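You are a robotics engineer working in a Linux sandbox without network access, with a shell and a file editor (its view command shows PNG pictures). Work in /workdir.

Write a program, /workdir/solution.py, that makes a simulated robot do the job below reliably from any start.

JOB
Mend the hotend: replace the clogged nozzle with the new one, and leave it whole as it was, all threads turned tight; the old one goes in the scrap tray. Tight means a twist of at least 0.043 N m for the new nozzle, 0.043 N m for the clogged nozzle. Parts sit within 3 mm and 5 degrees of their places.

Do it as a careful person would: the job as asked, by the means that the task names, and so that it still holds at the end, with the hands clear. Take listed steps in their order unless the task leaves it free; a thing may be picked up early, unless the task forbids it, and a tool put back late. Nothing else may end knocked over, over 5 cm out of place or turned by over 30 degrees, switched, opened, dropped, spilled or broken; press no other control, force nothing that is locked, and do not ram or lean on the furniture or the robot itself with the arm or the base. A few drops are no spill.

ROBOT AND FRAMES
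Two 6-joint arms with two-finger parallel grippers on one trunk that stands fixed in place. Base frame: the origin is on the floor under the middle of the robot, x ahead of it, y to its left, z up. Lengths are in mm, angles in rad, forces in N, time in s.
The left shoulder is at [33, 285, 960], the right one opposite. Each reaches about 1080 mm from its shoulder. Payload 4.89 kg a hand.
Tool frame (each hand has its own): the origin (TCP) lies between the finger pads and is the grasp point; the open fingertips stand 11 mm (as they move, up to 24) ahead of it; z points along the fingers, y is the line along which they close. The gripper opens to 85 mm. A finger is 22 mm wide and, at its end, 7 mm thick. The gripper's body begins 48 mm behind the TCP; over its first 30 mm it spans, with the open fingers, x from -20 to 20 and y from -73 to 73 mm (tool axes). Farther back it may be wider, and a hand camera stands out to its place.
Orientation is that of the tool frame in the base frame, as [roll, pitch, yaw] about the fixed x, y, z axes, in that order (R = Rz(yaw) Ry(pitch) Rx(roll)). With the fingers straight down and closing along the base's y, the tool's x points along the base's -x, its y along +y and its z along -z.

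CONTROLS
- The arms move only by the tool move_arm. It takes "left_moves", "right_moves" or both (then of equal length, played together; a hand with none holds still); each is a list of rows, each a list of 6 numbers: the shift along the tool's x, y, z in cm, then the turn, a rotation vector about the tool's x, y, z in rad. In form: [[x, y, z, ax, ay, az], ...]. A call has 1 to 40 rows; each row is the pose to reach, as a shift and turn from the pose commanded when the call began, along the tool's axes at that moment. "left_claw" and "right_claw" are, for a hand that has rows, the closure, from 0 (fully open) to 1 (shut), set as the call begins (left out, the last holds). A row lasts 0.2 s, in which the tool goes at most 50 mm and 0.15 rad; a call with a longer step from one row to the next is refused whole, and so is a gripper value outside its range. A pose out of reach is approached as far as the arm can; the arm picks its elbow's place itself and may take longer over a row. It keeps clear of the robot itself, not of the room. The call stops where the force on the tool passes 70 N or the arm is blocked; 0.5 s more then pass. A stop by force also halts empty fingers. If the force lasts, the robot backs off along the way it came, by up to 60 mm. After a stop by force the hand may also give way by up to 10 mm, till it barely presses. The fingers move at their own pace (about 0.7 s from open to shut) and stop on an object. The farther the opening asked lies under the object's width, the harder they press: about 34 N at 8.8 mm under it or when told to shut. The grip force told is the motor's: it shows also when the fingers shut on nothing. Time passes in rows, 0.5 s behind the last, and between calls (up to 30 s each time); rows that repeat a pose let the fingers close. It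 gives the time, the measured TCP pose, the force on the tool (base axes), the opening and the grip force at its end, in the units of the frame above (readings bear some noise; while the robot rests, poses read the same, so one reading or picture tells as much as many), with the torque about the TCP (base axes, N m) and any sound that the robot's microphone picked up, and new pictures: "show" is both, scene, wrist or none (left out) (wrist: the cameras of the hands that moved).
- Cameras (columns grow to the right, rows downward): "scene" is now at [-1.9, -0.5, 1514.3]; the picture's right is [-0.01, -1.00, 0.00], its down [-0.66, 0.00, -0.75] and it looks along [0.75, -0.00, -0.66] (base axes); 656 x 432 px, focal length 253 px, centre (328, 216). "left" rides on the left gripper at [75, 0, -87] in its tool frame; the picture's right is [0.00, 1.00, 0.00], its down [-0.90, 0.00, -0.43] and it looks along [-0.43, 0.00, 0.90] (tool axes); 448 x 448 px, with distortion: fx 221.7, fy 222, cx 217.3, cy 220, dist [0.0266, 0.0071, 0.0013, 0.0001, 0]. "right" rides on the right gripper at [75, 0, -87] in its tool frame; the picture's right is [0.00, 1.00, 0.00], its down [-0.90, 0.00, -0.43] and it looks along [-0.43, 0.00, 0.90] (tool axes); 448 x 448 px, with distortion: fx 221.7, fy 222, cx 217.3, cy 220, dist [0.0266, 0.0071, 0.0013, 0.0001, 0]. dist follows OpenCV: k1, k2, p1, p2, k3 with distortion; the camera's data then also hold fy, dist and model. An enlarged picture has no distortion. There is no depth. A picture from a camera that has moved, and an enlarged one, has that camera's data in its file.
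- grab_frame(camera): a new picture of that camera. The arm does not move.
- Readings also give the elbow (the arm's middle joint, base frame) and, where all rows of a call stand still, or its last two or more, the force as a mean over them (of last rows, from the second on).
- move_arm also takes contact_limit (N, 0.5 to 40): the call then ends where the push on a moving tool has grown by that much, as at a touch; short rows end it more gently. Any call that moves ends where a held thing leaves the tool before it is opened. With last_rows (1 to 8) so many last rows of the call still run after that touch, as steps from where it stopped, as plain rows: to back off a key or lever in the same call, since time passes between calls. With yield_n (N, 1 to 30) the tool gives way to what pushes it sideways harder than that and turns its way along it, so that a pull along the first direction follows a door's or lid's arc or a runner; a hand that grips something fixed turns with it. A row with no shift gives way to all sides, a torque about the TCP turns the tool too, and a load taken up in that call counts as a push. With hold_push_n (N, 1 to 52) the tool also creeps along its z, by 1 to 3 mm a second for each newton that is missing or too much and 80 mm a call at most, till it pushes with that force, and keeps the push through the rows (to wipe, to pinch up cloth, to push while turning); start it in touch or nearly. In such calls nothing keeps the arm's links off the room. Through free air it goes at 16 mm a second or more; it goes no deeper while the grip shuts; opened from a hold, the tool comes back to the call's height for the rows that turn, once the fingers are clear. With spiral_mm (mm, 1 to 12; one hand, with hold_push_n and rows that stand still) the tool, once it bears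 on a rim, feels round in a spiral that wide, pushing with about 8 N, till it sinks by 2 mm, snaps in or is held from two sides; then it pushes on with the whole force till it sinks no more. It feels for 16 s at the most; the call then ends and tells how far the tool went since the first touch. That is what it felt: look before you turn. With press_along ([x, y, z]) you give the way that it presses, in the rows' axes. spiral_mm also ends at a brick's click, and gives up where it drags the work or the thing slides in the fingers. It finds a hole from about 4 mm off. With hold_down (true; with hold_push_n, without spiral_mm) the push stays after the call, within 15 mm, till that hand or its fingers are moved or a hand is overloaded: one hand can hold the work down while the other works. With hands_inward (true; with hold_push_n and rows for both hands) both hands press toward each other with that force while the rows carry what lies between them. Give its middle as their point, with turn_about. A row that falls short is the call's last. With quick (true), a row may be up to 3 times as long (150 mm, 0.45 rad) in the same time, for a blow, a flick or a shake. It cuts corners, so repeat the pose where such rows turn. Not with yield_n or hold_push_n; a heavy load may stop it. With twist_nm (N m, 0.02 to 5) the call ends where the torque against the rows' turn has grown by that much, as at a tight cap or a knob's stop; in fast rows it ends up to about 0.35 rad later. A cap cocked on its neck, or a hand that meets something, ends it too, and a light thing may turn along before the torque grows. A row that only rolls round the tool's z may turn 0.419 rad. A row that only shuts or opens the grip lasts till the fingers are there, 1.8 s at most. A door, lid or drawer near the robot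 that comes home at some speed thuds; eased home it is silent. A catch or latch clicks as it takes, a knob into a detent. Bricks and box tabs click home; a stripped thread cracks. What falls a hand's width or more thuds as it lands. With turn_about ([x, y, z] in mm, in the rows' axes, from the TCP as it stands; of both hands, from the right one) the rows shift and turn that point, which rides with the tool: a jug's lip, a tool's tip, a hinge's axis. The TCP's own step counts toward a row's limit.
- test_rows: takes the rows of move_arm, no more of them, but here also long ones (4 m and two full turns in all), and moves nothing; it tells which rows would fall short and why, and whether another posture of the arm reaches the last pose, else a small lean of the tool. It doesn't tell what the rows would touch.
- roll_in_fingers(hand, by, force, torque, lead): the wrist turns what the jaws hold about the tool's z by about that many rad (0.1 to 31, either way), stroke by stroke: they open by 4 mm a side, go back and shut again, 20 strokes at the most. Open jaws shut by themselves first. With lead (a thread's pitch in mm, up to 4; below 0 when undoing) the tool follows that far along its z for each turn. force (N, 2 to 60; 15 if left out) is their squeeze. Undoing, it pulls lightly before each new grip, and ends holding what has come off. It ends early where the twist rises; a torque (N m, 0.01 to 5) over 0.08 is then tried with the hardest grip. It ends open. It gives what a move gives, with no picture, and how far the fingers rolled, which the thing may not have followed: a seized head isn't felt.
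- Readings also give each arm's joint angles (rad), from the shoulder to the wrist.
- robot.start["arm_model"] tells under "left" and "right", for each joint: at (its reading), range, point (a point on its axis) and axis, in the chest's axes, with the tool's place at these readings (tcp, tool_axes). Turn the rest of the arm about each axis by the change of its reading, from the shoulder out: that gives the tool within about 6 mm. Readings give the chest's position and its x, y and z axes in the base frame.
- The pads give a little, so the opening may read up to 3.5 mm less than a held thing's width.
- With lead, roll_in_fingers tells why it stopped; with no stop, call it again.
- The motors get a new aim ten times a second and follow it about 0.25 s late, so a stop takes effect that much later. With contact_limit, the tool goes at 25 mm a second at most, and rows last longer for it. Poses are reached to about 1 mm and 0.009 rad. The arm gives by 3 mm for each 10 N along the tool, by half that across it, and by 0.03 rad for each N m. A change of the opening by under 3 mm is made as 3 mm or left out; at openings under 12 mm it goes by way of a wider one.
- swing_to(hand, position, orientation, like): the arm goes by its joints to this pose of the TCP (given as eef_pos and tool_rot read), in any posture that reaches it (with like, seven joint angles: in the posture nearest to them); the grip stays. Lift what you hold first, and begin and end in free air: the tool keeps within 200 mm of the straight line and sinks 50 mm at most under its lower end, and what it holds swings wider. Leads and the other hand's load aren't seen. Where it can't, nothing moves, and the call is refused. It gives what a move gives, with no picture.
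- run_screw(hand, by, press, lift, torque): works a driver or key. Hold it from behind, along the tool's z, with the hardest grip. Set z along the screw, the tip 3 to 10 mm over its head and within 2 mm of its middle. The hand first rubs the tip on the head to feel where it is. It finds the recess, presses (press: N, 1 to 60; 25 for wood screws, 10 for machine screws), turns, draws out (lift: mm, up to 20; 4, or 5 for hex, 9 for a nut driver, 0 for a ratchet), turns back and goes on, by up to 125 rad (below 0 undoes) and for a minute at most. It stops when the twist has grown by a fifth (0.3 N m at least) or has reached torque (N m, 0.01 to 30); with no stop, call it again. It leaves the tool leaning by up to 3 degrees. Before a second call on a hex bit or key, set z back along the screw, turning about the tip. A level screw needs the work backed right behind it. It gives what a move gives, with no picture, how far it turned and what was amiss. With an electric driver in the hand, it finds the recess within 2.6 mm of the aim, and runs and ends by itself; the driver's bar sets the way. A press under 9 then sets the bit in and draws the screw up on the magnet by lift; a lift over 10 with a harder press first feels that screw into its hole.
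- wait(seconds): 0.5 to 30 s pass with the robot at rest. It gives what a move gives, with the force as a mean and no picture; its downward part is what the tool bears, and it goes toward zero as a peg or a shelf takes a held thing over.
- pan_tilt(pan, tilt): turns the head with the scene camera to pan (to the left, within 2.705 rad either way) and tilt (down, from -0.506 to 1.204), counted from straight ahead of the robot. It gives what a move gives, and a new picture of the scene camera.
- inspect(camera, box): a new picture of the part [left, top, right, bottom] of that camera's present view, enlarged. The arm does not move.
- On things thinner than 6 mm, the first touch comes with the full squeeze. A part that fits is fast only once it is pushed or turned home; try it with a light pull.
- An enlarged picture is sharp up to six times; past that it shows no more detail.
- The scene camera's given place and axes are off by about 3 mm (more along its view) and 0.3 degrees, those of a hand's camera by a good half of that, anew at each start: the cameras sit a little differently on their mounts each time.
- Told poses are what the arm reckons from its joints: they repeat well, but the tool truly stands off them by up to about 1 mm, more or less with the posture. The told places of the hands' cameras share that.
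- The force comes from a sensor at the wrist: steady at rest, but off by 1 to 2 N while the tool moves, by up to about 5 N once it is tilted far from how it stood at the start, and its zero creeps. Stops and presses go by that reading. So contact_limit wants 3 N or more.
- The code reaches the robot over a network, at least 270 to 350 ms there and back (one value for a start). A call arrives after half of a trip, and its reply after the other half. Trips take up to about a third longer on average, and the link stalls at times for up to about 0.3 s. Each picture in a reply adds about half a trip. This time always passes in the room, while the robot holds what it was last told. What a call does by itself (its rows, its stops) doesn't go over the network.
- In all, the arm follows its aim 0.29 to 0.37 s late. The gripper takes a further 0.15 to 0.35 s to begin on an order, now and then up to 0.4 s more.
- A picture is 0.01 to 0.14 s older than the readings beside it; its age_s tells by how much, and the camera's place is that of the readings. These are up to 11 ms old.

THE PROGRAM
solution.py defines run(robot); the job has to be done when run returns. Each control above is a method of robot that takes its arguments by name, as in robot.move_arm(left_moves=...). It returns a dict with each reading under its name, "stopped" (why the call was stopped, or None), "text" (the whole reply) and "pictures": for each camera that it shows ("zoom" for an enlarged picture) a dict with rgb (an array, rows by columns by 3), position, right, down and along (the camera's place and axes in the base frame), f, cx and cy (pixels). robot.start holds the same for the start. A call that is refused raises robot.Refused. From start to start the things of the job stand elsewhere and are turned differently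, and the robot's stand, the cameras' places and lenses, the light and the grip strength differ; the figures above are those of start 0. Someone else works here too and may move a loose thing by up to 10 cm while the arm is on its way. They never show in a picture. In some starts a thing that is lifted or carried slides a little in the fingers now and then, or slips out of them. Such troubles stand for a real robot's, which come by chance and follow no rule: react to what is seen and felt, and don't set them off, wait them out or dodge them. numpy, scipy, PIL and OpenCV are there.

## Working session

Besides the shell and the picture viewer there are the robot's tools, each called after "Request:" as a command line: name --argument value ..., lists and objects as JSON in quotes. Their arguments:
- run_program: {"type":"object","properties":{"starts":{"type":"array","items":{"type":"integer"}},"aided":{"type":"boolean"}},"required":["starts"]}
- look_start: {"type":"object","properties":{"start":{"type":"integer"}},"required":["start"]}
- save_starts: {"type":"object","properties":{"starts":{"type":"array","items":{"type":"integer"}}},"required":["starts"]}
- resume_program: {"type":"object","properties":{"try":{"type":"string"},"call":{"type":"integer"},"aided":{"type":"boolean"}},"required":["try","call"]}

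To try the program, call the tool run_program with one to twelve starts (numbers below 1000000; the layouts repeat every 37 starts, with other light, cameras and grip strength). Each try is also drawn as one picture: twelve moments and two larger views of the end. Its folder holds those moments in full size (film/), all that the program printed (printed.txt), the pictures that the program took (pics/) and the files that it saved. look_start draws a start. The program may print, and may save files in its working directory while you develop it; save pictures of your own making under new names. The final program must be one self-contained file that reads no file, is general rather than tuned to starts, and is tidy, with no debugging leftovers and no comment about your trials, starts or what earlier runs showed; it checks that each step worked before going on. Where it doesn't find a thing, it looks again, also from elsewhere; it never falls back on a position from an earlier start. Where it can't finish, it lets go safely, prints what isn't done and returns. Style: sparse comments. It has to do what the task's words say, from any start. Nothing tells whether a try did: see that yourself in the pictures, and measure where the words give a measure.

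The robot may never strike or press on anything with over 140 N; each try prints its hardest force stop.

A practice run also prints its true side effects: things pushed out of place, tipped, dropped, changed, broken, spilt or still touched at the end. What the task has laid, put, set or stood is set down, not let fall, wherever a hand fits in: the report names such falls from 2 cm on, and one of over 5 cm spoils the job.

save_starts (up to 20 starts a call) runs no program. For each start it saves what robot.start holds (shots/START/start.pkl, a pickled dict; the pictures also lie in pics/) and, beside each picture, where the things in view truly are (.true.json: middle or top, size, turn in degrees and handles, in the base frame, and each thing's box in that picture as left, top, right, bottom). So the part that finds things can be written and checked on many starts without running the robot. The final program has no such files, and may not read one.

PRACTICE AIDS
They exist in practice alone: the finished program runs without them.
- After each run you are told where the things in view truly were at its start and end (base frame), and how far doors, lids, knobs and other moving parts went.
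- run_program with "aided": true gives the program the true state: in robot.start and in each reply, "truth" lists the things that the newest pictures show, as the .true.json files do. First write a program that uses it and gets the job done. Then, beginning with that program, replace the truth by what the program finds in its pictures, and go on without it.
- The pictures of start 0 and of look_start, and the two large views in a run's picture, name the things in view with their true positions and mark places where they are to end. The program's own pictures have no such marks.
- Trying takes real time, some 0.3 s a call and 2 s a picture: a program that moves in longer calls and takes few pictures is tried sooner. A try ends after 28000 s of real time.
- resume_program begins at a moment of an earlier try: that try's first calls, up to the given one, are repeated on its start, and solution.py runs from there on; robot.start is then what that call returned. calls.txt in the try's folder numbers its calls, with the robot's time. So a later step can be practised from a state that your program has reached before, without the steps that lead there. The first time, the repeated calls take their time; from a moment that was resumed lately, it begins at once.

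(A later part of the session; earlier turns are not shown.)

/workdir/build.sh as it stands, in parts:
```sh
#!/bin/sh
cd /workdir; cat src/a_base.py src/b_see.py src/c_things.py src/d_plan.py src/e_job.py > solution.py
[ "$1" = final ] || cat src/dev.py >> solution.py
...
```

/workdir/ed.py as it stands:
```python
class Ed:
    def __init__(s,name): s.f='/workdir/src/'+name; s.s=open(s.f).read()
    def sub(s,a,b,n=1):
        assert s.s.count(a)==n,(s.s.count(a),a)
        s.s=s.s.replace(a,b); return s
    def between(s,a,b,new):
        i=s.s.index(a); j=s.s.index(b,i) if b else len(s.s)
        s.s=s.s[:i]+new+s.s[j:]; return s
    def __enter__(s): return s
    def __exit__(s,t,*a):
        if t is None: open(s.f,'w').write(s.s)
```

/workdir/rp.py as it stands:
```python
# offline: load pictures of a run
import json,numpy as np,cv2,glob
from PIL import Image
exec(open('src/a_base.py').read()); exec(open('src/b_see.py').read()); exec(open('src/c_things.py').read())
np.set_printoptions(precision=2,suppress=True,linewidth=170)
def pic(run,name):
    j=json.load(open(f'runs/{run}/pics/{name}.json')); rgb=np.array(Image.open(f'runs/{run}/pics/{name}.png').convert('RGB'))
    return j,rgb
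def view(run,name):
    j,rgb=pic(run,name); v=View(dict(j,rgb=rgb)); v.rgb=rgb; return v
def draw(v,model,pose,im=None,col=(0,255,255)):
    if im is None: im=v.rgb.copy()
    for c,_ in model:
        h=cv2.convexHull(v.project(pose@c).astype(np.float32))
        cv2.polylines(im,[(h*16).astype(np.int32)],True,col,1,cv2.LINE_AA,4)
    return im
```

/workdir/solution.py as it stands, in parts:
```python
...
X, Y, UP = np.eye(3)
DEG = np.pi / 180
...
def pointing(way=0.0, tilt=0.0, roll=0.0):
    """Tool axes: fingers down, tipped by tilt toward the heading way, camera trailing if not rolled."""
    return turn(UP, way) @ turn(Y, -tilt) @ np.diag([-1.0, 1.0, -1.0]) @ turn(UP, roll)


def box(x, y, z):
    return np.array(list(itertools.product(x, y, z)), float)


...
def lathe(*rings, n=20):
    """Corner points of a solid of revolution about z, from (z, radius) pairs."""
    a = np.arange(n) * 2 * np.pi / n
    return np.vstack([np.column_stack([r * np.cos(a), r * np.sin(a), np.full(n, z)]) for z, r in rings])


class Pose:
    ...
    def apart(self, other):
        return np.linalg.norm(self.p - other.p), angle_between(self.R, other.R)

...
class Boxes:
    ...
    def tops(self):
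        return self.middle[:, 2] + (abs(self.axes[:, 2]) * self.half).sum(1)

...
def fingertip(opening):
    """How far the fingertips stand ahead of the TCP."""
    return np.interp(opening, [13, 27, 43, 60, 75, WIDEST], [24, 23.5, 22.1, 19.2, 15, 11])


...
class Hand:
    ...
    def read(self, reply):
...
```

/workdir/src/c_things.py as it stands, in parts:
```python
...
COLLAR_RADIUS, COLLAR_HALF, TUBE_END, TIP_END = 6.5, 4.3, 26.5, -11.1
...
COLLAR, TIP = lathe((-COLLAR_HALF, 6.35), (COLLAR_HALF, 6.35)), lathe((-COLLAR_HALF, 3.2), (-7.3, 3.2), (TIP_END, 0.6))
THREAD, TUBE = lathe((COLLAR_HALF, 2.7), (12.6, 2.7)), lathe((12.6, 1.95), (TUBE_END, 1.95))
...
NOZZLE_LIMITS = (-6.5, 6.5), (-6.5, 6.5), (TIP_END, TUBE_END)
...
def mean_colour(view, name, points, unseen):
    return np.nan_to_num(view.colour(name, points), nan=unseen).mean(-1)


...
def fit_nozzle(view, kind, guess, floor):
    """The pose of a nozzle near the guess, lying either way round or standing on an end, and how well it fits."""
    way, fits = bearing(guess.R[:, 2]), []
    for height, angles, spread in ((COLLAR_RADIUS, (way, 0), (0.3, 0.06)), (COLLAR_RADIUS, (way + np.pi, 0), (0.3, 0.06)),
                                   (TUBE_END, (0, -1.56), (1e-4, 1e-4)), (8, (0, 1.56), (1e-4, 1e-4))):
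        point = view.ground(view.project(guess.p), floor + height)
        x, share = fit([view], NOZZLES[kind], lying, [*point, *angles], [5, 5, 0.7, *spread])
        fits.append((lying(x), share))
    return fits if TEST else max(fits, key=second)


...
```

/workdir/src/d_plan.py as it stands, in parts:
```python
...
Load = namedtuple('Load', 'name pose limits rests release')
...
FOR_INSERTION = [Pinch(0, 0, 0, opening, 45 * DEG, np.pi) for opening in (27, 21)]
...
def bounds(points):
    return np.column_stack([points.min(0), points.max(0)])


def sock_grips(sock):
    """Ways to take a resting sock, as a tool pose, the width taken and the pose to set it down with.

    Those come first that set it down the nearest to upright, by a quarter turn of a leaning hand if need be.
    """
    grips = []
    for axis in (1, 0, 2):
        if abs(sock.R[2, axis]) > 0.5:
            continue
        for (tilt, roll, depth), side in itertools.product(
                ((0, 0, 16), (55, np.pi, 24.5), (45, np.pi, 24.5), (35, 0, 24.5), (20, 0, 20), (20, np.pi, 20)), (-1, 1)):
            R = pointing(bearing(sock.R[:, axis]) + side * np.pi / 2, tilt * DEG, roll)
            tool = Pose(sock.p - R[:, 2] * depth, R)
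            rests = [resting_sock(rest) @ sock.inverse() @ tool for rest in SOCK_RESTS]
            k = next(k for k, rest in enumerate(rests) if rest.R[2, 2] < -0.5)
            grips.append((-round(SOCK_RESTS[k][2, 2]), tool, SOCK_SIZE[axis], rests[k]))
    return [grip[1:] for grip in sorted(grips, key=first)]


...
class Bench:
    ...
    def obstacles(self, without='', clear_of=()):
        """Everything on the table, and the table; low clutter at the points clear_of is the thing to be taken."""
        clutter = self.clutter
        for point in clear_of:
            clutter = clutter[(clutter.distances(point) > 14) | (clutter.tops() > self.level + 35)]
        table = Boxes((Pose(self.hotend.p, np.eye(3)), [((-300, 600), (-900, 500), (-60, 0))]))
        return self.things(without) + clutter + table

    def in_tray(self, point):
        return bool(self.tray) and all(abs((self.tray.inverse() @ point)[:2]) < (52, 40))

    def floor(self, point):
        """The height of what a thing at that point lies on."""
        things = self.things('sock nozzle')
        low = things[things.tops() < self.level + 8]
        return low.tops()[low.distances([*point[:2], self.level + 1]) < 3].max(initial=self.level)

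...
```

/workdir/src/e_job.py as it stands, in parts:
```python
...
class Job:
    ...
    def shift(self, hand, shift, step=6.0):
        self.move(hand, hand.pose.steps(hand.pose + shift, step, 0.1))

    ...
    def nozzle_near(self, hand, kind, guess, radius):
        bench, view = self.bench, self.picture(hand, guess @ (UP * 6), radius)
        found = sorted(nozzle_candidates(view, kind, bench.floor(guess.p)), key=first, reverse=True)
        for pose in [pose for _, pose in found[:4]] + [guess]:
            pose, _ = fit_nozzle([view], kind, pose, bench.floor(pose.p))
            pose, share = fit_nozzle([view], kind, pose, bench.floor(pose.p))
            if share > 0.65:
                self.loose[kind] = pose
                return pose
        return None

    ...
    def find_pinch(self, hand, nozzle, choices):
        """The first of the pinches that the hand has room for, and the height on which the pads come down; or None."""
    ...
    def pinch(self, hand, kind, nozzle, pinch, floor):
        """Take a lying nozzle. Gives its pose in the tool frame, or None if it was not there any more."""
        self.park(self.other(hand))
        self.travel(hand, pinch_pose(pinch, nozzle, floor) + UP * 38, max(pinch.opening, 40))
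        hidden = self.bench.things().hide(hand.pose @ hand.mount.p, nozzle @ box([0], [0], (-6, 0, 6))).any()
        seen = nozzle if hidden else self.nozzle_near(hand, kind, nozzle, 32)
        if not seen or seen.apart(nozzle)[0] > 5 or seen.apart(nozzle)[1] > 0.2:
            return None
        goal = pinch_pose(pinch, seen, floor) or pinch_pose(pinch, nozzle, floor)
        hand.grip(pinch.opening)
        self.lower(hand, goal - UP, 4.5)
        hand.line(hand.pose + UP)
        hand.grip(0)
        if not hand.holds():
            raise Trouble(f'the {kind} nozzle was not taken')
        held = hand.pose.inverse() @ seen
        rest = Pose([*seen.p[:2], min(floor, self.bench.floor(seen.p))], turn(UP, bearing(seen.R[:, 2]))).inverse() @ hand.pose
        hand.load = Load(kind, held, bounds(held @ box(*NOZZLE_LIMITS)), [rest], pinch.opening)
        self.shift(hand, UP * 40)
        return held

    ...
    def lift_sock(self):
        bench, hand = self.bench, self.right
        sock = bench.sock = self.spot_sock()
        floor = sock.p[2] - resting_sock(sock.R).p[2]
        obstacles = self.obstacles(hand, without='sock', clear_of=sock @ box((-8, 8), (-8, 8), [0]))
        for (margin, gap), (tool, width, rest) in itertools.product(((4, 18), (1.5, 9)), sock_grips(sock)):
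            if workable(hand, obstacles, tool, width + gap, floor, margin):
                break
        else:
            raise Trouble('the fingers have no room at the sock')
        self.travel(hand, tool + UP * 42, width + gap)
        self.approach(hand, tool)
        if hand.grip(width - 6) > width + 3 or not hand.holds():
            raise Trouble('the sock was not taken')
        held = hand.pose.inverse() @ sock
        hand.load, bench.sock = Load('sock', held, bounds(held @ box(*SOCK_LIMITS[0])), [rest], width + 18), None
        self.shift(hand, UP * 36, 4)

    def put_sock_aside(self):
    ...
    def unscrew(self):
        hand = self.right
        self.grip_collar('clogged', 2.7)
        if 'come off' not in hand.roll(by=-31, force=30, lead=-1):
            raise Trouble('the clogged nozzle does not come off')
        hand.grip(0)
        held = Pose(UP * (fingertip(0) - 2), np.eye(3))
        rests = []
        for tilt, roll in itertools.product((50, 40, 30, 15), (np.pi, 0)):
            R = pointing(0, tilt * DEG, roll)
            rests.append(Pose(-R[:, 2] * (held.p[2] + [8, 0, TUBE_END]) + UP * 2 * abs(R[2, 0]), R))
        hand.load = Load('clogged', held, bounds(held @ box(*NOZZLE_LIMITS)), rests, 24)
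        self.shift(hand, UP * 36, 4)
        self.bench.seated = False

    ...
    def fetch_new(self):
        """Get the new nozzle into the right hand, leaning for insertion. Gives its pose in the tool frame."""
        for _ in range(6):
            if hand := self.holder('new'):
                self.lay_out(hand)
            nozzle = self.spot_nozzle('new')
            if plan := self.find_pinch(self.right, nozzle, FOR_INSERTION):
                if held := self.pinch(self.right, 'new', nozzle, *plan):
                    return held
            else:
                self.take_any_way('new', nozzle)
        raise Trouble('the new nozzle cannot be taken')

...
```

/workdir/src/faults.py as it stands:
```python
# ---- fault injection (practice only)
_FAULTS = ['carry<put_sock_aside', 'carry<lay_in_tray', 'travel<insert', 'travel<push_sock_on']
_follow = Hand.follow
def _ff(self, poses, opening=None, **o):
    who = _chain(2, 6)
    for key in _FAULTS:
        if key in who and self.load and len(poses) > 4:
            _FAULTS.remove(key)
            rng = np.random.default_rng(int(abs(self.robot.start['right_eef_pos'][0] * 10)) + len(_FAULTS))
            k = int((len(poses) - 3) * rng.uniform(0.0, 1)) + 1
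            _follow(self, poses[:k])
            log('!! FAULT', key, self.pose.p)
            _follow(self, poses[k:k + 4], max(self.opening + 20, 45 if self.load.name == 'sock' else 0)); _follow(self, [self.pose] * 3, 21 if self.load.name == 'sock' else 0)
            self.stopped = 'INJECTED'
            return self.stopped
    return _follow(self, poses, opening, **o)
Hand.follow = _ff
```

```bash
cd /workdir; python3 - <<'E'
from ed import Ed
with Ed('c_things.py') as e:
    e.sub("    return fits if TEST else max(fits, key=second)\n","    return max(fits, key=second)\n\n\ndef stands(nozzle):\n    return abs(nozzle.R[2, 2]) > 0.5\n")
with Ed('d_plan.py') as e:
    e.sub('''def sock_grips(sock):''','''def nozzle_load(kind, held, release, rests=()):
    """A held nozzle. With no rests given, it is set down by a leaning hand so that it tips onto its side."""
    rests, ends = list(rests), np.vstack([held @ np.vstack([COLLAR, TIP, TUBE]), box((-11, 11), [0], [fingertip(0)])])
    for tilt, roll in itertools.product(() if rests else (50, 40, 30, 15), (np.pi, 0)):
        R = pointing(0, tilt * DEG, roll)
        rests.append(Pose([*-R[:2] @ (held @ (UP * 8)), -(ends @ R[2]).min()], R))
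    return Load(kind, held, bounds(held @ box(*NOZZLE_LIMITS)), rests, release)


def sock_grips(sock):''')
    e.sub("(clutter.tops() > self.level + 35)","(clutter.tops() > self.level + 50)")
with Ed('e_job.py') as e:
    e.between("            pose, _ = fit_nozzle([view]","                self.loose[kind] = pose",'''            pose, _ = fit_nozzle(view, kind, pose, bench.floor(pose.p))
            pose, share = fit_nozzle(view, kind, pose, bench.floor(pose.p))
            ring = pose.p + lathe((-COLLAR_RADIUS, 18))
            on_table = bench.in_tray(pose.p) or mean_colour(view, 'table', ring, 0.7) + mean_colour(view, 'teal', ring, 0)
            if share + 0.3 * on_table > 0.87:
''')
    e.sub("if not seen or seen.apart(nozzle)[0] > 5 or seen.apart(nozzle)[1] > 0.2:","if not seen or abs((seen @ [(0, 0, 0), (0, 0, 20)] - nozzle @ [(0, 0, 0), (0, 0, 20)])[:, :2]).max() > 5:")
    e.sub("hand.load = Load(kind, held, bounds(held @ box(*NOZZLE_LIMITS)), [rest], pinch.opening)","hand.load = nozzle_load(kind, held, pinch.opening, [] if stands(seen) else [rest])")
    e.between("        held = Pose(UP * (fingertip(0) - 2), np.eye(3))","        self.shift(hand, UP * 36, 4)\n        self.bench.seated = False","        hand.load = nozzle_load('clogged', Pose(UP * (fingertip(0) - 2), np.eye(3)), 24)\n")
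    e.sub("            if plan := self.find_pinch(self.right, nozzle, FOR_INSERTION):","            if not stands(nozzle) and (plan := self.find_pinch(self.right, nozzle, FOR_INSERTION)):")
E
cat > /tmp/t.py <<'E'
import os; os.chdir('/workdir')
exec(open('rp.py').read()); exec(open('src/d_plan.py').read())
held=Pose(UP * (fingertip(0) - 2), np.eye(3))
for r,(tilt,roll) in zip(nozzle_load('c',held,24).rests,itertools.product((50, 40, 30, 15), (np.pi, 0))):
    R=pointing(0, tilt * DEG, roll); print(r.p, -R[:, 2] * (held.p[2] + [8, 0, TUBE_END]) + UP * 2 * abs(R[2, 0]))
E
python3 /tmp/t.py
python3 - <<'E'
s=open('/workdir/src/faults.py').read()
s=s.replace("_FAULTS = ['carry<put_sock_aside', 'carry<lay_in_tray', 'travel<insert', 'travel<push_sock_on']","_FAULTS = ['carry<put_sock_aside', 'carry<lay_in_tray', 'travel<insert', 'travel<push_sock_on']")
s=s.replace("            _follow(self, poses[:k])\n","            if _follow(self, poses[:k]): return self.stopped\n")
open('/workdir/src/faults.py','w').write(s)
E
./build.sh; cat src/faults.py >> solution.py
```

```text
[-22.98   0.    32.67] [-22.98   0.    32.71]
[-22.98   0.    32.67] [-22.98   0.    32.71]
[-19.28   0.    38.41] [-19.28   0.    38.44]
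[-19.28   0.    38.41] [-19.28   0.    38.44]
[-15.     0.    42.98] [-15.   0.  43.]
[-15.     0.    42.98] [-15.   0.  43.]
[-7.76  0.   47.35] [-7.76  0.   47.37]
[-7.76  0.   47.35] [-7.76  0.   47.37]
1527 solution.py
```

Request:
run_program --starts '[22,5,7,8,9,10]' --aided true

```text
start 22: the program ran to its end; ended at 664 s after 169 calls; force stops 0; side effects: none; picture: runs/026_start22/film.png
truly, at the start (base frame, mm): new nozzle middle [737.0, -126.0, 746.0], turned -9.0 degrees; silicone sock middle [823.0, -152.0, 811.0], turned -90.0 degrees; scrap top [902.0, -237.0, 744.0], turned 60.0 degrees; bearing pack middle [783.0, -402.0, 748.0], turned -6.0 degrees; brown mailer left inner wall middle [784.0, -500.0, 741.0], turned to 0.0 degrees (shut 90.0, open 0.0); brown mailer left front ear middle [704.0, -574.0, 741.0], turned to -0.0 degrees (shut 90.0, open 0.0); brown mailer left wall top middle [784.0, -532.0, 741.0], turned to 0.0 degrees (shut 90.0, open 0.0)
truly, at the end (base frame, mm): new nozzle middle [823.0, -152.0, 807.0], turned 175.0 degrees; silicone sock middle [823.0, -152.0, 811.0], turned -90.0 degrees; scrap top [912.0, -210.0, 744.0], turned 90.0 degrees; brown mailer left front ear middle [704.0, -574.0, 741.0], turned to -0.0 degrees (shut 90.0, open 0.0); brown mailer front wall middle [703.0, -682.0, 741.0], turned to 0.0 degrees (shut 90.0, open 0.0); brown mailer left outer wall middle [784.0, -564.0, 741.0], turned to -0.0 degrees (shut 90.0, open 0.0); brown mailer left wall top middle [784.0, -532.0, 741.0], turned to 0.0 degrees (shut 90.0, open 0.0); brown mailer left inner wall middle [784.0, -500.0, 741.0], turned to 0.0 degrees (shut 90.0, open 0.0); brown mailer right front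 ear middle [704.0, -790.0, 741.0], turned to -0.0 degrees (shut 90.0, open 0.0); brown mailer middle [784.0, -682.0, 741.0], turned -90.0 degrees; bearing pack middle [783.0, -402.0, 748.0], turned -6.0 degrees
truly, parts that move: brown mailer left inner wall turns from 90 (shut) to 0 (open) degrees: 0 at the start, 0 to 0 on the way, 0 at the end; brown mailer left front ear turns from 90 (shut) to 0 (open) degrees: -0 at the start, -0 to -0 on the way, -0 at the end; brown mailer left wall top turns from 90 (shut) to 0 (open) degrees: 0 at the start, 0 to 0 on the way, 0 at the end; brown mailer front wall turns from 90 (shut) to 0 (open) degrees: 0 at the start, 0 to 0 on the way, 0 at the end; brown mailer left outer wall turns from 90 (shut) to 0 (open) degrees: -0 at the start, -0 to -0 on the way, -0 at the end; brown mailer right front ear turns from 90 (shut) to 0 (open) degrees: -0 at the start, -0 to -0 on the way, -0 at the end; brown mailer left back ear turns from 90 (shut) to 0 (open) degrees: 0 at the start, 0 to 0 on the way, 0 at the end; brown mailer left lid wing turns from 90 (shut) to 0 (open) degrees: 0 at the start, 0 to 0 on the way, 0 at the end
take_sock_off: the right arm stopped: INJECTED
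remove_clogged: the right arm stopped: INJECTED
fit_new: the right arm stopped: INJECTED
put_sock_on: the right arm stopped: INJECTED
The hotend is mended.

start 5: the program ran to its end; ended at 718 s after 191 calls; force stops 0; side effects: nz old was dropped, not set down; picture: runs/026_start5/film.png
truly, at the start (base frame, mm): new nozzle middle [762.0, -163.0, 746.0], turned -14.0 degrees; silicone sock middle [773.0, -52.0, 811.0], turned -90.0 degrees; scrap top [894.0, -82.0, 744.0], turned 93.0 degrees; brown mailer left front ear middle [654.0, -474.0, 741.0], turned to -0.0 degrees (shut 90.0, open 0.0); brown mailer left inner wall middle [734.0, -400.0, 741.0], turned to 0.0 degrees (shut 90.0, open 0.0); bearing pack middle [733.0, -302.0, 748.0], turned -6.0 degrees; brown mailer left wall top middle [734.0, -432.0, 741.0], turned to 0.0 degrees (shut 90.0, open 0.0); brown mailer left outer wall middle [734.0, -464.0, 741.0], turned to -0.0 degrees (shut 90.0, open 0.0); brown mailer front wall middle [653.0, -582.0, 741.0], turned to 0.0 degrees (shut 90.0, open 0.0); brown mailer middle [734.0, -582.0, 741.0], turned -90.0 degrees; brown mailer left back ear middle [814.0, -474.0, 741.0], turned to 0.0 degrees (shut 90.0, open 0.0); brown mailer back wall middle [816.0, -582.0, 741.0], turned to -0.0 degrees (shut 90.0, open 0.0); brown mailer right front ear middle [654.0, -690.0, 741.0], turned to -0.0 degrees (shut 90.0, open 0.0); brown mailer left lid wing middle [896.0, -484.0, 741.0], turned to 0.0 degrees (shut 90.0, open 0.0)
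truly, at the end (base frame, mm): new nozzle middle [773.0, -52.0, 807.0], turned -84.0 degrees; silicone sock middle [773.0, -52.0, 811.0], turned -90.0 degrees; scrap top [894.0, -82.0, 744.0], turned 93.0 degrees; brown mailer front wall middle [653.0, -582.0, 741.0], turned to 0.0 degrees (shut 90.0, open 0.0); brown mailer left front ear middle [654.0, -474.0, 741.0], turned to -0.0 degrees (shut 90.0, open 0.0); brown mailer right front ear middle [654.0, -690.0, 741.0], turned to -0.0 degrees (shut 90.0, open 0.0); brown mailer middle [734.0, -582.0, 741.0], turned -90.0 degrees; brown mailer left outer wall middle [734.0, -464.0, 741.0], turned to -0.0 degrees (shut 90.0, open 0.0); brown mailer right outer wall middle [734.0, -700.0, 741.0], turned to -0.0 degrees (shut 90.0, open 0.0); brown mailer left wall top middle [734.0, -432.0, 741.0], turned to 0.0 degrees (shut 90.0, open 0.0); brown mailer right wall top middle [734.0, -732.0, 741.0], turned to 0.0 degrees (shut 90.0, open 0.0); brown mailer left inner wall middle [734.0, -400.0, 741.0], turned to 0.0 degrees (shut 90.0, open 0.0); brown mailer right inner wall middle [734.0, -764.0, 741.0], turned to 0.0 degrees (shut 90.0, open 0.0); brown mailer back wall middle [816.0, -582.0, 741.0], turned to -0.0 degrees (shut 90.0, open 0.0); brown mailer left back ear middle [814.0, -474.0, 741.0], turned to 0.0 degrees (shut 90.0, open 0.0); brown mailer right back ear middle [814.0, -690.0, 741.0], turned to 0.0 degrees (shut 90.0, open 0.0)
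truly, parts that move: brown mailer left front ear turns from 90 (shut) to 0 (open) degrees: -0 at the start, -0 to -0 on the way, -0 at the end; brown mailer left inner wall turns from 90 (shut) to 0 (open) degrees: 0 at the start, 0 to 0 on the way, 0 at the end; brown mailer left wall top turns from 90 (shut) to 0 (open) degrees: 0 at the start, 0 to 0 on the way, 0 at the end; brown mailer left outer wall turns from 90 (shut) to 0 (open) degrees: -0 at the start, -0 to -0 on the way, -0 at the end; brown mailer front wall turns from 90 (shut) to 0 (open) degrees: 0 at the start, 0 to 0 on the way, 0 at the end; brown mailer left back ear turns from 90 (shut) to 0 (open) degrees: 0 at the start, 0 to 0 on the way, 0 at the end; brown mailer back wall turns from 90 (shut) to 0 (open) degrees: -0 at the start, -0 to -0 on the way, -0 at the end; brown mailer right front ear turns from 90 (shut) to 0 (open) degrees: -0 at the start, -0 to -0 on the way, -0 at the end
take_sock_off: the right arm stopped: INJECTED
remove_clogged: the right arm stopped: INJECTED
fit_new: the right arm stopped: INJECTED
fit_new: the new nozzle is not in the block
put_sock_on: the right arm stopped: INJECTED
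The hotend is mended.

start 7: the program ran to its end; ended at 712 s after 190 calls; force stops 0; side effects: nz old was dropped, not set down; picture: runs/026_start7/film.png
truly, at the start (base frame, mm): new nozzle middle [896.0, -75.0, 746.0], turned 157.0 degrees; silicone sock middle [823.0, -52.0, 811.0], turned -90.0 degrees; scrap top [949.0, -227.0, 744.0], turned -115.0 degrees; bearing pack middle [783.0, -302.0, 748.0], turned -6.0 degrees
truly, at the end (base frame, mm): new nozzle middle [823.0, -52.0, 807.0], turned -179.0 degrees; silicone sock middle [823.0, -52.0, 811.0], turned -90.0 degrees; scrap top [949.0, -227.0, 744.0], turned -115.0 degrees; brown mailer front wall middle [703.0, -582.0, 741.0], turned to 0.0 degrees (shut 90.0, open 0.0); brown mailer left front ear middle [704.0, -474.0, 741.0], turned to -0.0 degrees (shut 90.0, open 0.0); brown mailer right front ear middle [704.0, -690.0, 741.0], turned to -0.0 degrees (shut 90.0, open 0.0); brown mailer middle [784.0, -582.0, 741.0], turned -90.0 degrees; brown mailer left outer wall middle [784.0, -464.0, 741.0], turned to -0.0 degrees (shut 90.0, open 0.0); brown mailer right outer wall middle [784.0, -700.0, 741.0], turned to -0.0 degrees (shut 90.0, open 0.0); brown mailer left wall top middle [784.0, -432.0, 741.0], turned to 0.0 degrees (shut 90.0, open 0.0); brown mailer right wall top middle [784.0, -732.0, 741.0], turned to 0.0 degrees (shut 90.0, open 0.0); brown mailer left inner wall middle [784.0, -400.0, 741.0], turned to 0.0 degrees (shut 90.0, open 0.0)
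truly, parts that move: brown mailer front wall turns from 90 (shut) to 0 (open) degrees: 0 at the start, 0 to 0 on the way, 0 at the end; brown mailer left front ear turns from 90 (shut) to 0 (open) degrees: -0 at the start, -0 to -0 on the way, -0 at the end; brown mailer right front ear turns from 90 (shut) to 0 (open) degrees: -0 at the start, -0 to -0 on the way, -0 at the end; brown mailer left outer wall turns from 90 (shut) to 0 (open) degrees: -0 at the start, -0 to -0 on the way, -0 at the end; brown mailer right outer wall turns from 90 (shut) to 0 (open) degrees: -0 at the start, -0 to -0 on the way, -0 at the end; brown mailer left wall top turns from 90 (shut) to 0 (open) degrees: 0 at the start, 0 to 0 on the way, 0 at the end; brown mailer right wall top turns from 90 (shut) to 0 (open) degrees: 0 at the start, 0 to 0 on the way, 0 at the end; brown mailer left inner wall turns from 90 (shut) to 0 (open) degrees: 0 at the start, 0 to 0 on the way, 0 at the end
take_sock_off: the right arm stopped: INJECTED
remove_clogged: the right arm stopped: INJECTED
fit_new: the right arm stopped: INJECTED
put_sock_on: the right arm stopped: INJECTED
The hotend is mended.

start 8: the program ran to its end; ended at 933 s after 253 calls; force stops 0; side effects: none; picture: runs/026_start8/film.png
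truly, at the start (base frame, mm): new nozzle middle [907.0, -121.0, 746.0], turned 151.0 degrees; silicone sock middle [823.0, -52.0, 811.0], turned -90.0 degrees; scrap top [929.0, -236.0, 744.0], turned -89.0 degrees; bearing pack middle [783.0, -302.0, 748.0], turned -6.0 degrees; brown mailer left inner wall middle [784.0, -400.0, 741.0], turned to 0.0 degrees (shut 90.0, open 0.0); brown mailer left front ear middle [704.0, -474.0, 741.0], turned to -0.0 degrees (shut 90.0, open 0.0); brown mailer left wall top middle [784.0, -432.0, 741.0], turned to 0.0 degrees (shut 90.0, open 0.0); brown mailer left outer wall middle [784.0, -464.0, 741.0], turned to -0.0 degrees (shut 90.0, open 0.0); scrap tray middle [929.0, -236.0, 751.0], turned -89.0 degrees; brown mailer left back ear middle [864.0, -474.0, 741.0], turned to 0.0 degrees (shut 90.0, open 0.0); brown mailer front wall middle [703.0, -582.0, 741.0], turned to 0.0 degrees (shut 90.0, open 0.0)
truly, at the end (base frame, mm): new nozzle middle [823.0, -52.0, 807.0], turned -174.0 degrees; silicone sock middle [823.0, -52.0, 811.0], turned 90.0 degrees; scrap top [929.0, -236.0, 744.0], turned -89.0 degrees; brown mailer front wall middle [703.0, -582.0, 741.0], turned to 0.0 degrees (shut 90.0, open 0.0); brown mailer left front ear middle [704.0, -474.0, 741.0], turned to -0.0 degrees (shut 90.0, open 0.0); brown mailer right front ear middle [704.0, -690.0, 741.0], turned to -0.0 degrees (shut 90.0, open 0.0); brown mailer middle [784.0, -582.0, 741.0], turned -90.0 degrees; brown mailer left outer wall middle [784.0, -464.0, 741.0], turned to -0.0 degrees (shut 90.0, open 0.0); brown mailer right outer wall middle [784.0, -700.0, 741.0], turned to -0.0 degrees (shut 90.0, open 0.0); brown mailer left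 wall top middle [784.0, -432.0, 741.0], turned to 0.0 degrees (shut 90.0, open 0.0); brown mailer right wall top middle [784.0, -732.0, 741.0], turned to 0.0 degrees (shut 90.0, open 0.0); brown mailer left inner wall middle [784.0, -400.0, 741.0], turned to 0.0 degrees (shut 90.0, open 0.0)
truly, parts that move: brown mailer left inner wall turns from 90 (shut) to 0 (open) degrees: 0 at the start, 0 to 0 on the way, 0 at the end; brown mailer left front ear turns from 90 (shut) to 0 (open) degrees: -0 at the start, -0 to -0 on the way, -0 at the end; brown mailer left wall top turns from 90 (shut) to 0 (open) degrees: 0 at the start, 0 to 0 on the way, 0 at the end; brown mailer left outer wall turns from 90 (shut) to 0 (open) degrees: -0 at the start, -0 to -0 on the way, -0 at the end; brown mailer left back ear turns from 90 (shut) to 0 (open) degrees: 0 at the start, 0 to 0 on the way, 0 at the end; brown mailer front wall turns from 90 (shut) to 0 (open) degrees: 0 at the start, 0 to 0 on the way, 0 at the end; brown mailer right front ear turns from 90 (shut) to 0 (open) degrees: -0 at the start, -0 to -0 on the way, -0 at the end; brown mailer right outer wall turns from 90 (shut) to 0 (open) degrees: -0 at the start, -0 to -0 on the way, -0 at the end
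take_sock_off: the right arm stopped: INJECTED
remove_clogged: the right arm stopped: INJECTED
fit_new: the right arm stopped: INJECTED
fit_new: the new nozzle is not in the block
put_sock_on: the right arm stopped: INJECTED
The hotend is mended.

start 9: the program ran to its end; ended at 689 s after 178 calls; force stops 0; side effects: none; picture: runs/026_start9/film.png
truly, at the start (base frame, mm): new nozzle middle [792.0, -227.0, 746.0], turned -87.0 degrees; silicone sock middle [773.0, -52.0, 811.0], turned -90.0 degrees; scrap top [904.0, -242.0, 744.0], turned -78.0 degrees; bearing pack middle [733.0, -302.0, 748.0], turned -6.0 degrees; brown mailer left inner wall middle [734.0, -400.0, 741.0], turned to 0.0 degrees (shut 90.0, open 0.0); brown mailer left wall top middle [734.0, -432.0, 741.0], turned to 0.0 degrees (shut 90.0, open 0.0); brown mailer left front ear middle [654.0, -474.0, 741.0], turned to -0.0 degrees (shut 90.0, open 0.0); brown mailer left outer wall middle [734.0, -464.0, 741.0], turned to -0.0 degrees (shut 90.0, open 0.0); brown mailer left back ear middle [814.0, -474.0, 741.0], turned to 0.0 degrees (shut 90.0, open 0.0); brown mailer front wall middle [653.0, -582.0, 741.0], turned to 0.0 degrees (shut 90.0, open 0.0); scrap tray middle [904.0, -242.0, 751.0], turned -78.0 degrees; brown mailer middle [734.0, -582.0, 741.0], turned -90.0 degrees; brown mailer left lid wing middle [896.0, -484.0, 741.0], turned to 0.0 degrees (shut 90.0, open 0.0)
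truly, at the end (base frame, mm): new nozzle middle [773.0, -52.0, 807.0], turned 47.0 degrees; silicone sock middle [773.0, -52.0, 811.0], turned -90.0 degrees; scrap top [904.0, -242.0, 744.0], turned -78.0 degrees; brown mailer front wall middle [653.0, -582.0, 741.0], turned to 0.0 degrees (shut 90.0, open 0.0); brown mailer left front ear middle [654.0, -474.0, 741.0], turned to -0.0 degrees (shut 90.0, open 0.0); brown mailer right front ear middle [654.0, -690.0, 741.0], turned to -0.0 degrees (shut 90.0, open 0.0); brown mailer middle [734.0, -582.0, 741.0], turned -90.0 degrees; brown mailer left outer wall middle [734.0, -464.0, 741.0], turned to -0.0 degrees (shut 90.0, open 0.0); brown mailer right outer wall middle [734.0, -700.0, 741.0], turned to -0.0 degrees (shut 90.0, open 0.0); brown mailer left wall top middle [734.0, -432.0, 741.0], turned to 0.0 degrees (shut 90.0, open 0.0); brown mailer right wall top middle [734.0, -732.0, 741.0], turned to 0.0 degrees (shut 90.0, open 0.0); brown mailer left inner wall middle [734.0, -400.0, 741.0], turned to 0.0 degrees (shut 90.0, open 0.0); brown mailer right inner wall middle [734.0, -764.0, 741.0], turned to 0.0 degrees (shut 90.0, open 0.0); brown mailer back wall middle [816.0, -582.0, 741.0], turned to -0.0 degrees (shut 90.0, open 0.0); brown mailer left back ear middle [814.0, -474.0, 741.0], turned to 0.0 degrees (shut 90.0, open 0.0)
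truly, parts that move: brown mailer left inner wall turns from 90 (shut) to 0 (open) degrees: 0 at the start, 0 to 0 on the way, 0 at the end; brown mailer left wall top turns from 90 (shut) to 0 (open) degrees: 0 at the start, 0 to 0 on the way, 0 at the end; brown mailer left front ear turns from 90 (shut) to 0 (open) degrees: -0 at the start, -0 to -0 on the way, -0 at the end; brown mailer left outer wall turns from 90 (shut) to 0 (open) degrees: -0 at the start, -0 to -0 on the way, -0 at the end; brown mailer left back ear turns from 90 (shut) to 0 (open) degrees: 0 at the start, 0 to 0 on the way, 0 at the end; brown mailer front wall turns from 90 (shut) to 0 (open) degrees: 0 at the start, 0 to 0 on the way, 0 at the end; brown mailer left lid wing turns from 90 (shut) to 0 (open) degrees: 0 at the start, 0 to 0 on the way, 0 at the end; brown mailer right front ear turns from 90 (shut) to 0 (open) degrees: -0 at the start, -0 to -0 on the way, -0 at the end
take_sock_off: the right arm stopped: INJECTED
remove_clogged: the right arm stopped: INJECTED
fit_new: the right arm stopped: INJECTED
put_sock_on: the right arm stopped: INJECTED
The hotend is mended.

start 10: the program ran to its end; ended at 651 s after 167 calls; force stops 0; side effects: nz old was dropped, not set down; picture: runs/026_start10/film.png
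truly, at the start (base frame, mm): new nozzle middle [685.0, 85.0, 746.0], turned -22.0 degrees; silicone sock middle [823.0, -52.0, 811.0], turned -90.0 degrees; scrap top [922.0, -40.0, 744.0], turned 20.0 degrees; bearing pack middle [783.0, -302.0, 748.0], turned -6.0 degrees; brown mailer left front ear middle [704.0, -474.0, 741.0], turned to -0.0 degrees (shut 90.0, open 0.0); brown mailer left inner wall middle [784.0, -400.0, 741.0], turned to 0.0 degrees (shut 90.0, open 0.0); brown mailer left wall top middle [784.0, -432.0, 741.0], turned to 0.0 degrees (shut 90.0, open 0.0); brown mailer left outer wall middle [784.0, -464.0, 741.0], turned to -0.0 degrees (shut 90.0, open 0.0); brown mailer front wall middle [703.0, -582.0, 741.0], turned to 0.0 degrees (shut 90.0, open 0.0); brown mailer left back ear middle [864.0, -474.0, 741.0], turned to 0.0 degrees (shut 90.0, open 0.0); brown mailer middle [784.0, -582.0, 741.0], turned -90.0 degrees
truly, at the end (base frame, mm): new nozzle middle [823.0, -52.0, 807.0], turned -42.0 degrees; silicone sock middle [823.0, -52.0, 811.0], turned -90.0 degrees; clogged nozzle middle [906.0, -20.0, 751.0], turned -117.0 degrees; scrap top [922.0, -40.0, 744.0], turned 20.0 degrees; brown mailer front wall middle [703.0, -582.0, 741.0], turned to 0.0 degrees (shut 90.0, open 0.0); brown mailer left front ear middle [704.0, -474.0, 741.0], turned to -0.0 degrees (shut 90.0, open 0.0); brown mailer right front ear middle [704.0, -690.0, 741.0], turned to -0.0 degrees (shut 90.0, open 0.0); brown mailer middle [784.0, -582.0, 741.0], turned -90.0 degrees; brown mailer left outer wall middle [784.0, -464.0, 741.0], turned to -0.0 degrees (shut 90.0, open 0.0); brown mailer right outer wall middle [784.0, -700.0, 741.0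], turned to -0.0 degrees (shut 90.0, open 0.0); brown mailer left wall top middle [784.0, -432.0, 741.0], turned to 0.0 degrees (shut 90.0, open 0.0); brown mailer right wall top middle [784.0, -732.0, 741.0], turned to 0.0 degrees (shut 90.0, open 0.0); brown mailer left inner wall middle [784.0, -400.0, 741.0], turned to 0.0 degrees (shut 90.0, open 0.0)
truly, parts that move: brown mailer left front ear turns from 90 (shut) to 0 (open) degrees: -0 at the start, -0 to -0 on the way, -0 at the end; brown mailer left inner wall turns from 90 (shut) to 0 (open) degrees: 0 at the start, 0 to 0 on the way, 0 at the end; brown mailer left wall top turns from 90 (shut) to 0 (open) degrees: 0 at the start, 0 to 0 on the way, 0 at the end; brown mailer left outer wall turns from 90 (shut) to 0 (open) degrees: -0 at the start, -0 to -0 on the way, -0 at the end; brown mailer front wall turns from 90 (shut) to 0 (open) degrees: 0 at the start, 0 to 0 on the way, 0 at the end; brown mailer left back ear turns from 90 (shut) to 0 (open) degrees: 0 at the start, 0 to 0 on the way, 0 at the end; brown mailer right front ear turns from 90 (shut) to 0 (open) degrees: -0 at the start, -0 to -0 on the way, -0 at the end; brown mailer right outer wall turns from 90 (shut) to 0 (open) degrees: -0 at the start, -0 to -0 on the way, -0 at the end
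take_sock_off: the right arm stopped: INJECTED
take_sock_off: the right arm stopped: stopped in row 18 (right hand): the held thing left the tool; the commanded pose is now the measured one
remove_clogged: the right arm stopped: INJECTED
fit_new: the right arm stopped: INJECTED
put_sock_on: the right arm stopped: INJECTED
The hotend is mended.
```

```bash
cd /workdir; ls; cat build.sh; cat sm.sh; cat lg.sh
```

```text
build.sh
dl.py
ed.py
kin.py
lg.sh
lib0.py
mont.py
off.py
pics
rp.py
runs
shots
sm.sh
solution.py
src
start0
tr.py
tv.py
zn.py
#!/bin/sh
cd /workdir; cat src/a_base.py src/b_see.py src/c_things.py src/d_plan.py src/e_job.py > solution.py
[ "$1" = final ] || cat src/dev.py >> solution.py
python3 -c "import ast;ast.parse(open('solution.py').read())" && wc -l solution.py
#!/bin/sh
# sm.sh RUNNO: troubles and notable stops of each start
for d in /workdir/runs/$1_start*; do echo "== $(basename $d) $(tail -1 $d/printed.txt)"; grep -E "TROUBLE|stopped|heard|Error" $d/log.txt | grep -vE "rose to the torque|come off its thread|heard: pop|heard: snap" | sed -e 's/  */ /g' | cut -c1-${W:-260} | head -${N:-12}; done
#!/bin/sh
# lg.sh RUNDIR [grep]: compact log
sed -e "s/\[('.*//" -e 's/  */ /g' -e 's/\[ /[/g' runs/$1/log.txt | grep -v '^#[0-9]* inspect' | cut -c1-${W:-230}
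```

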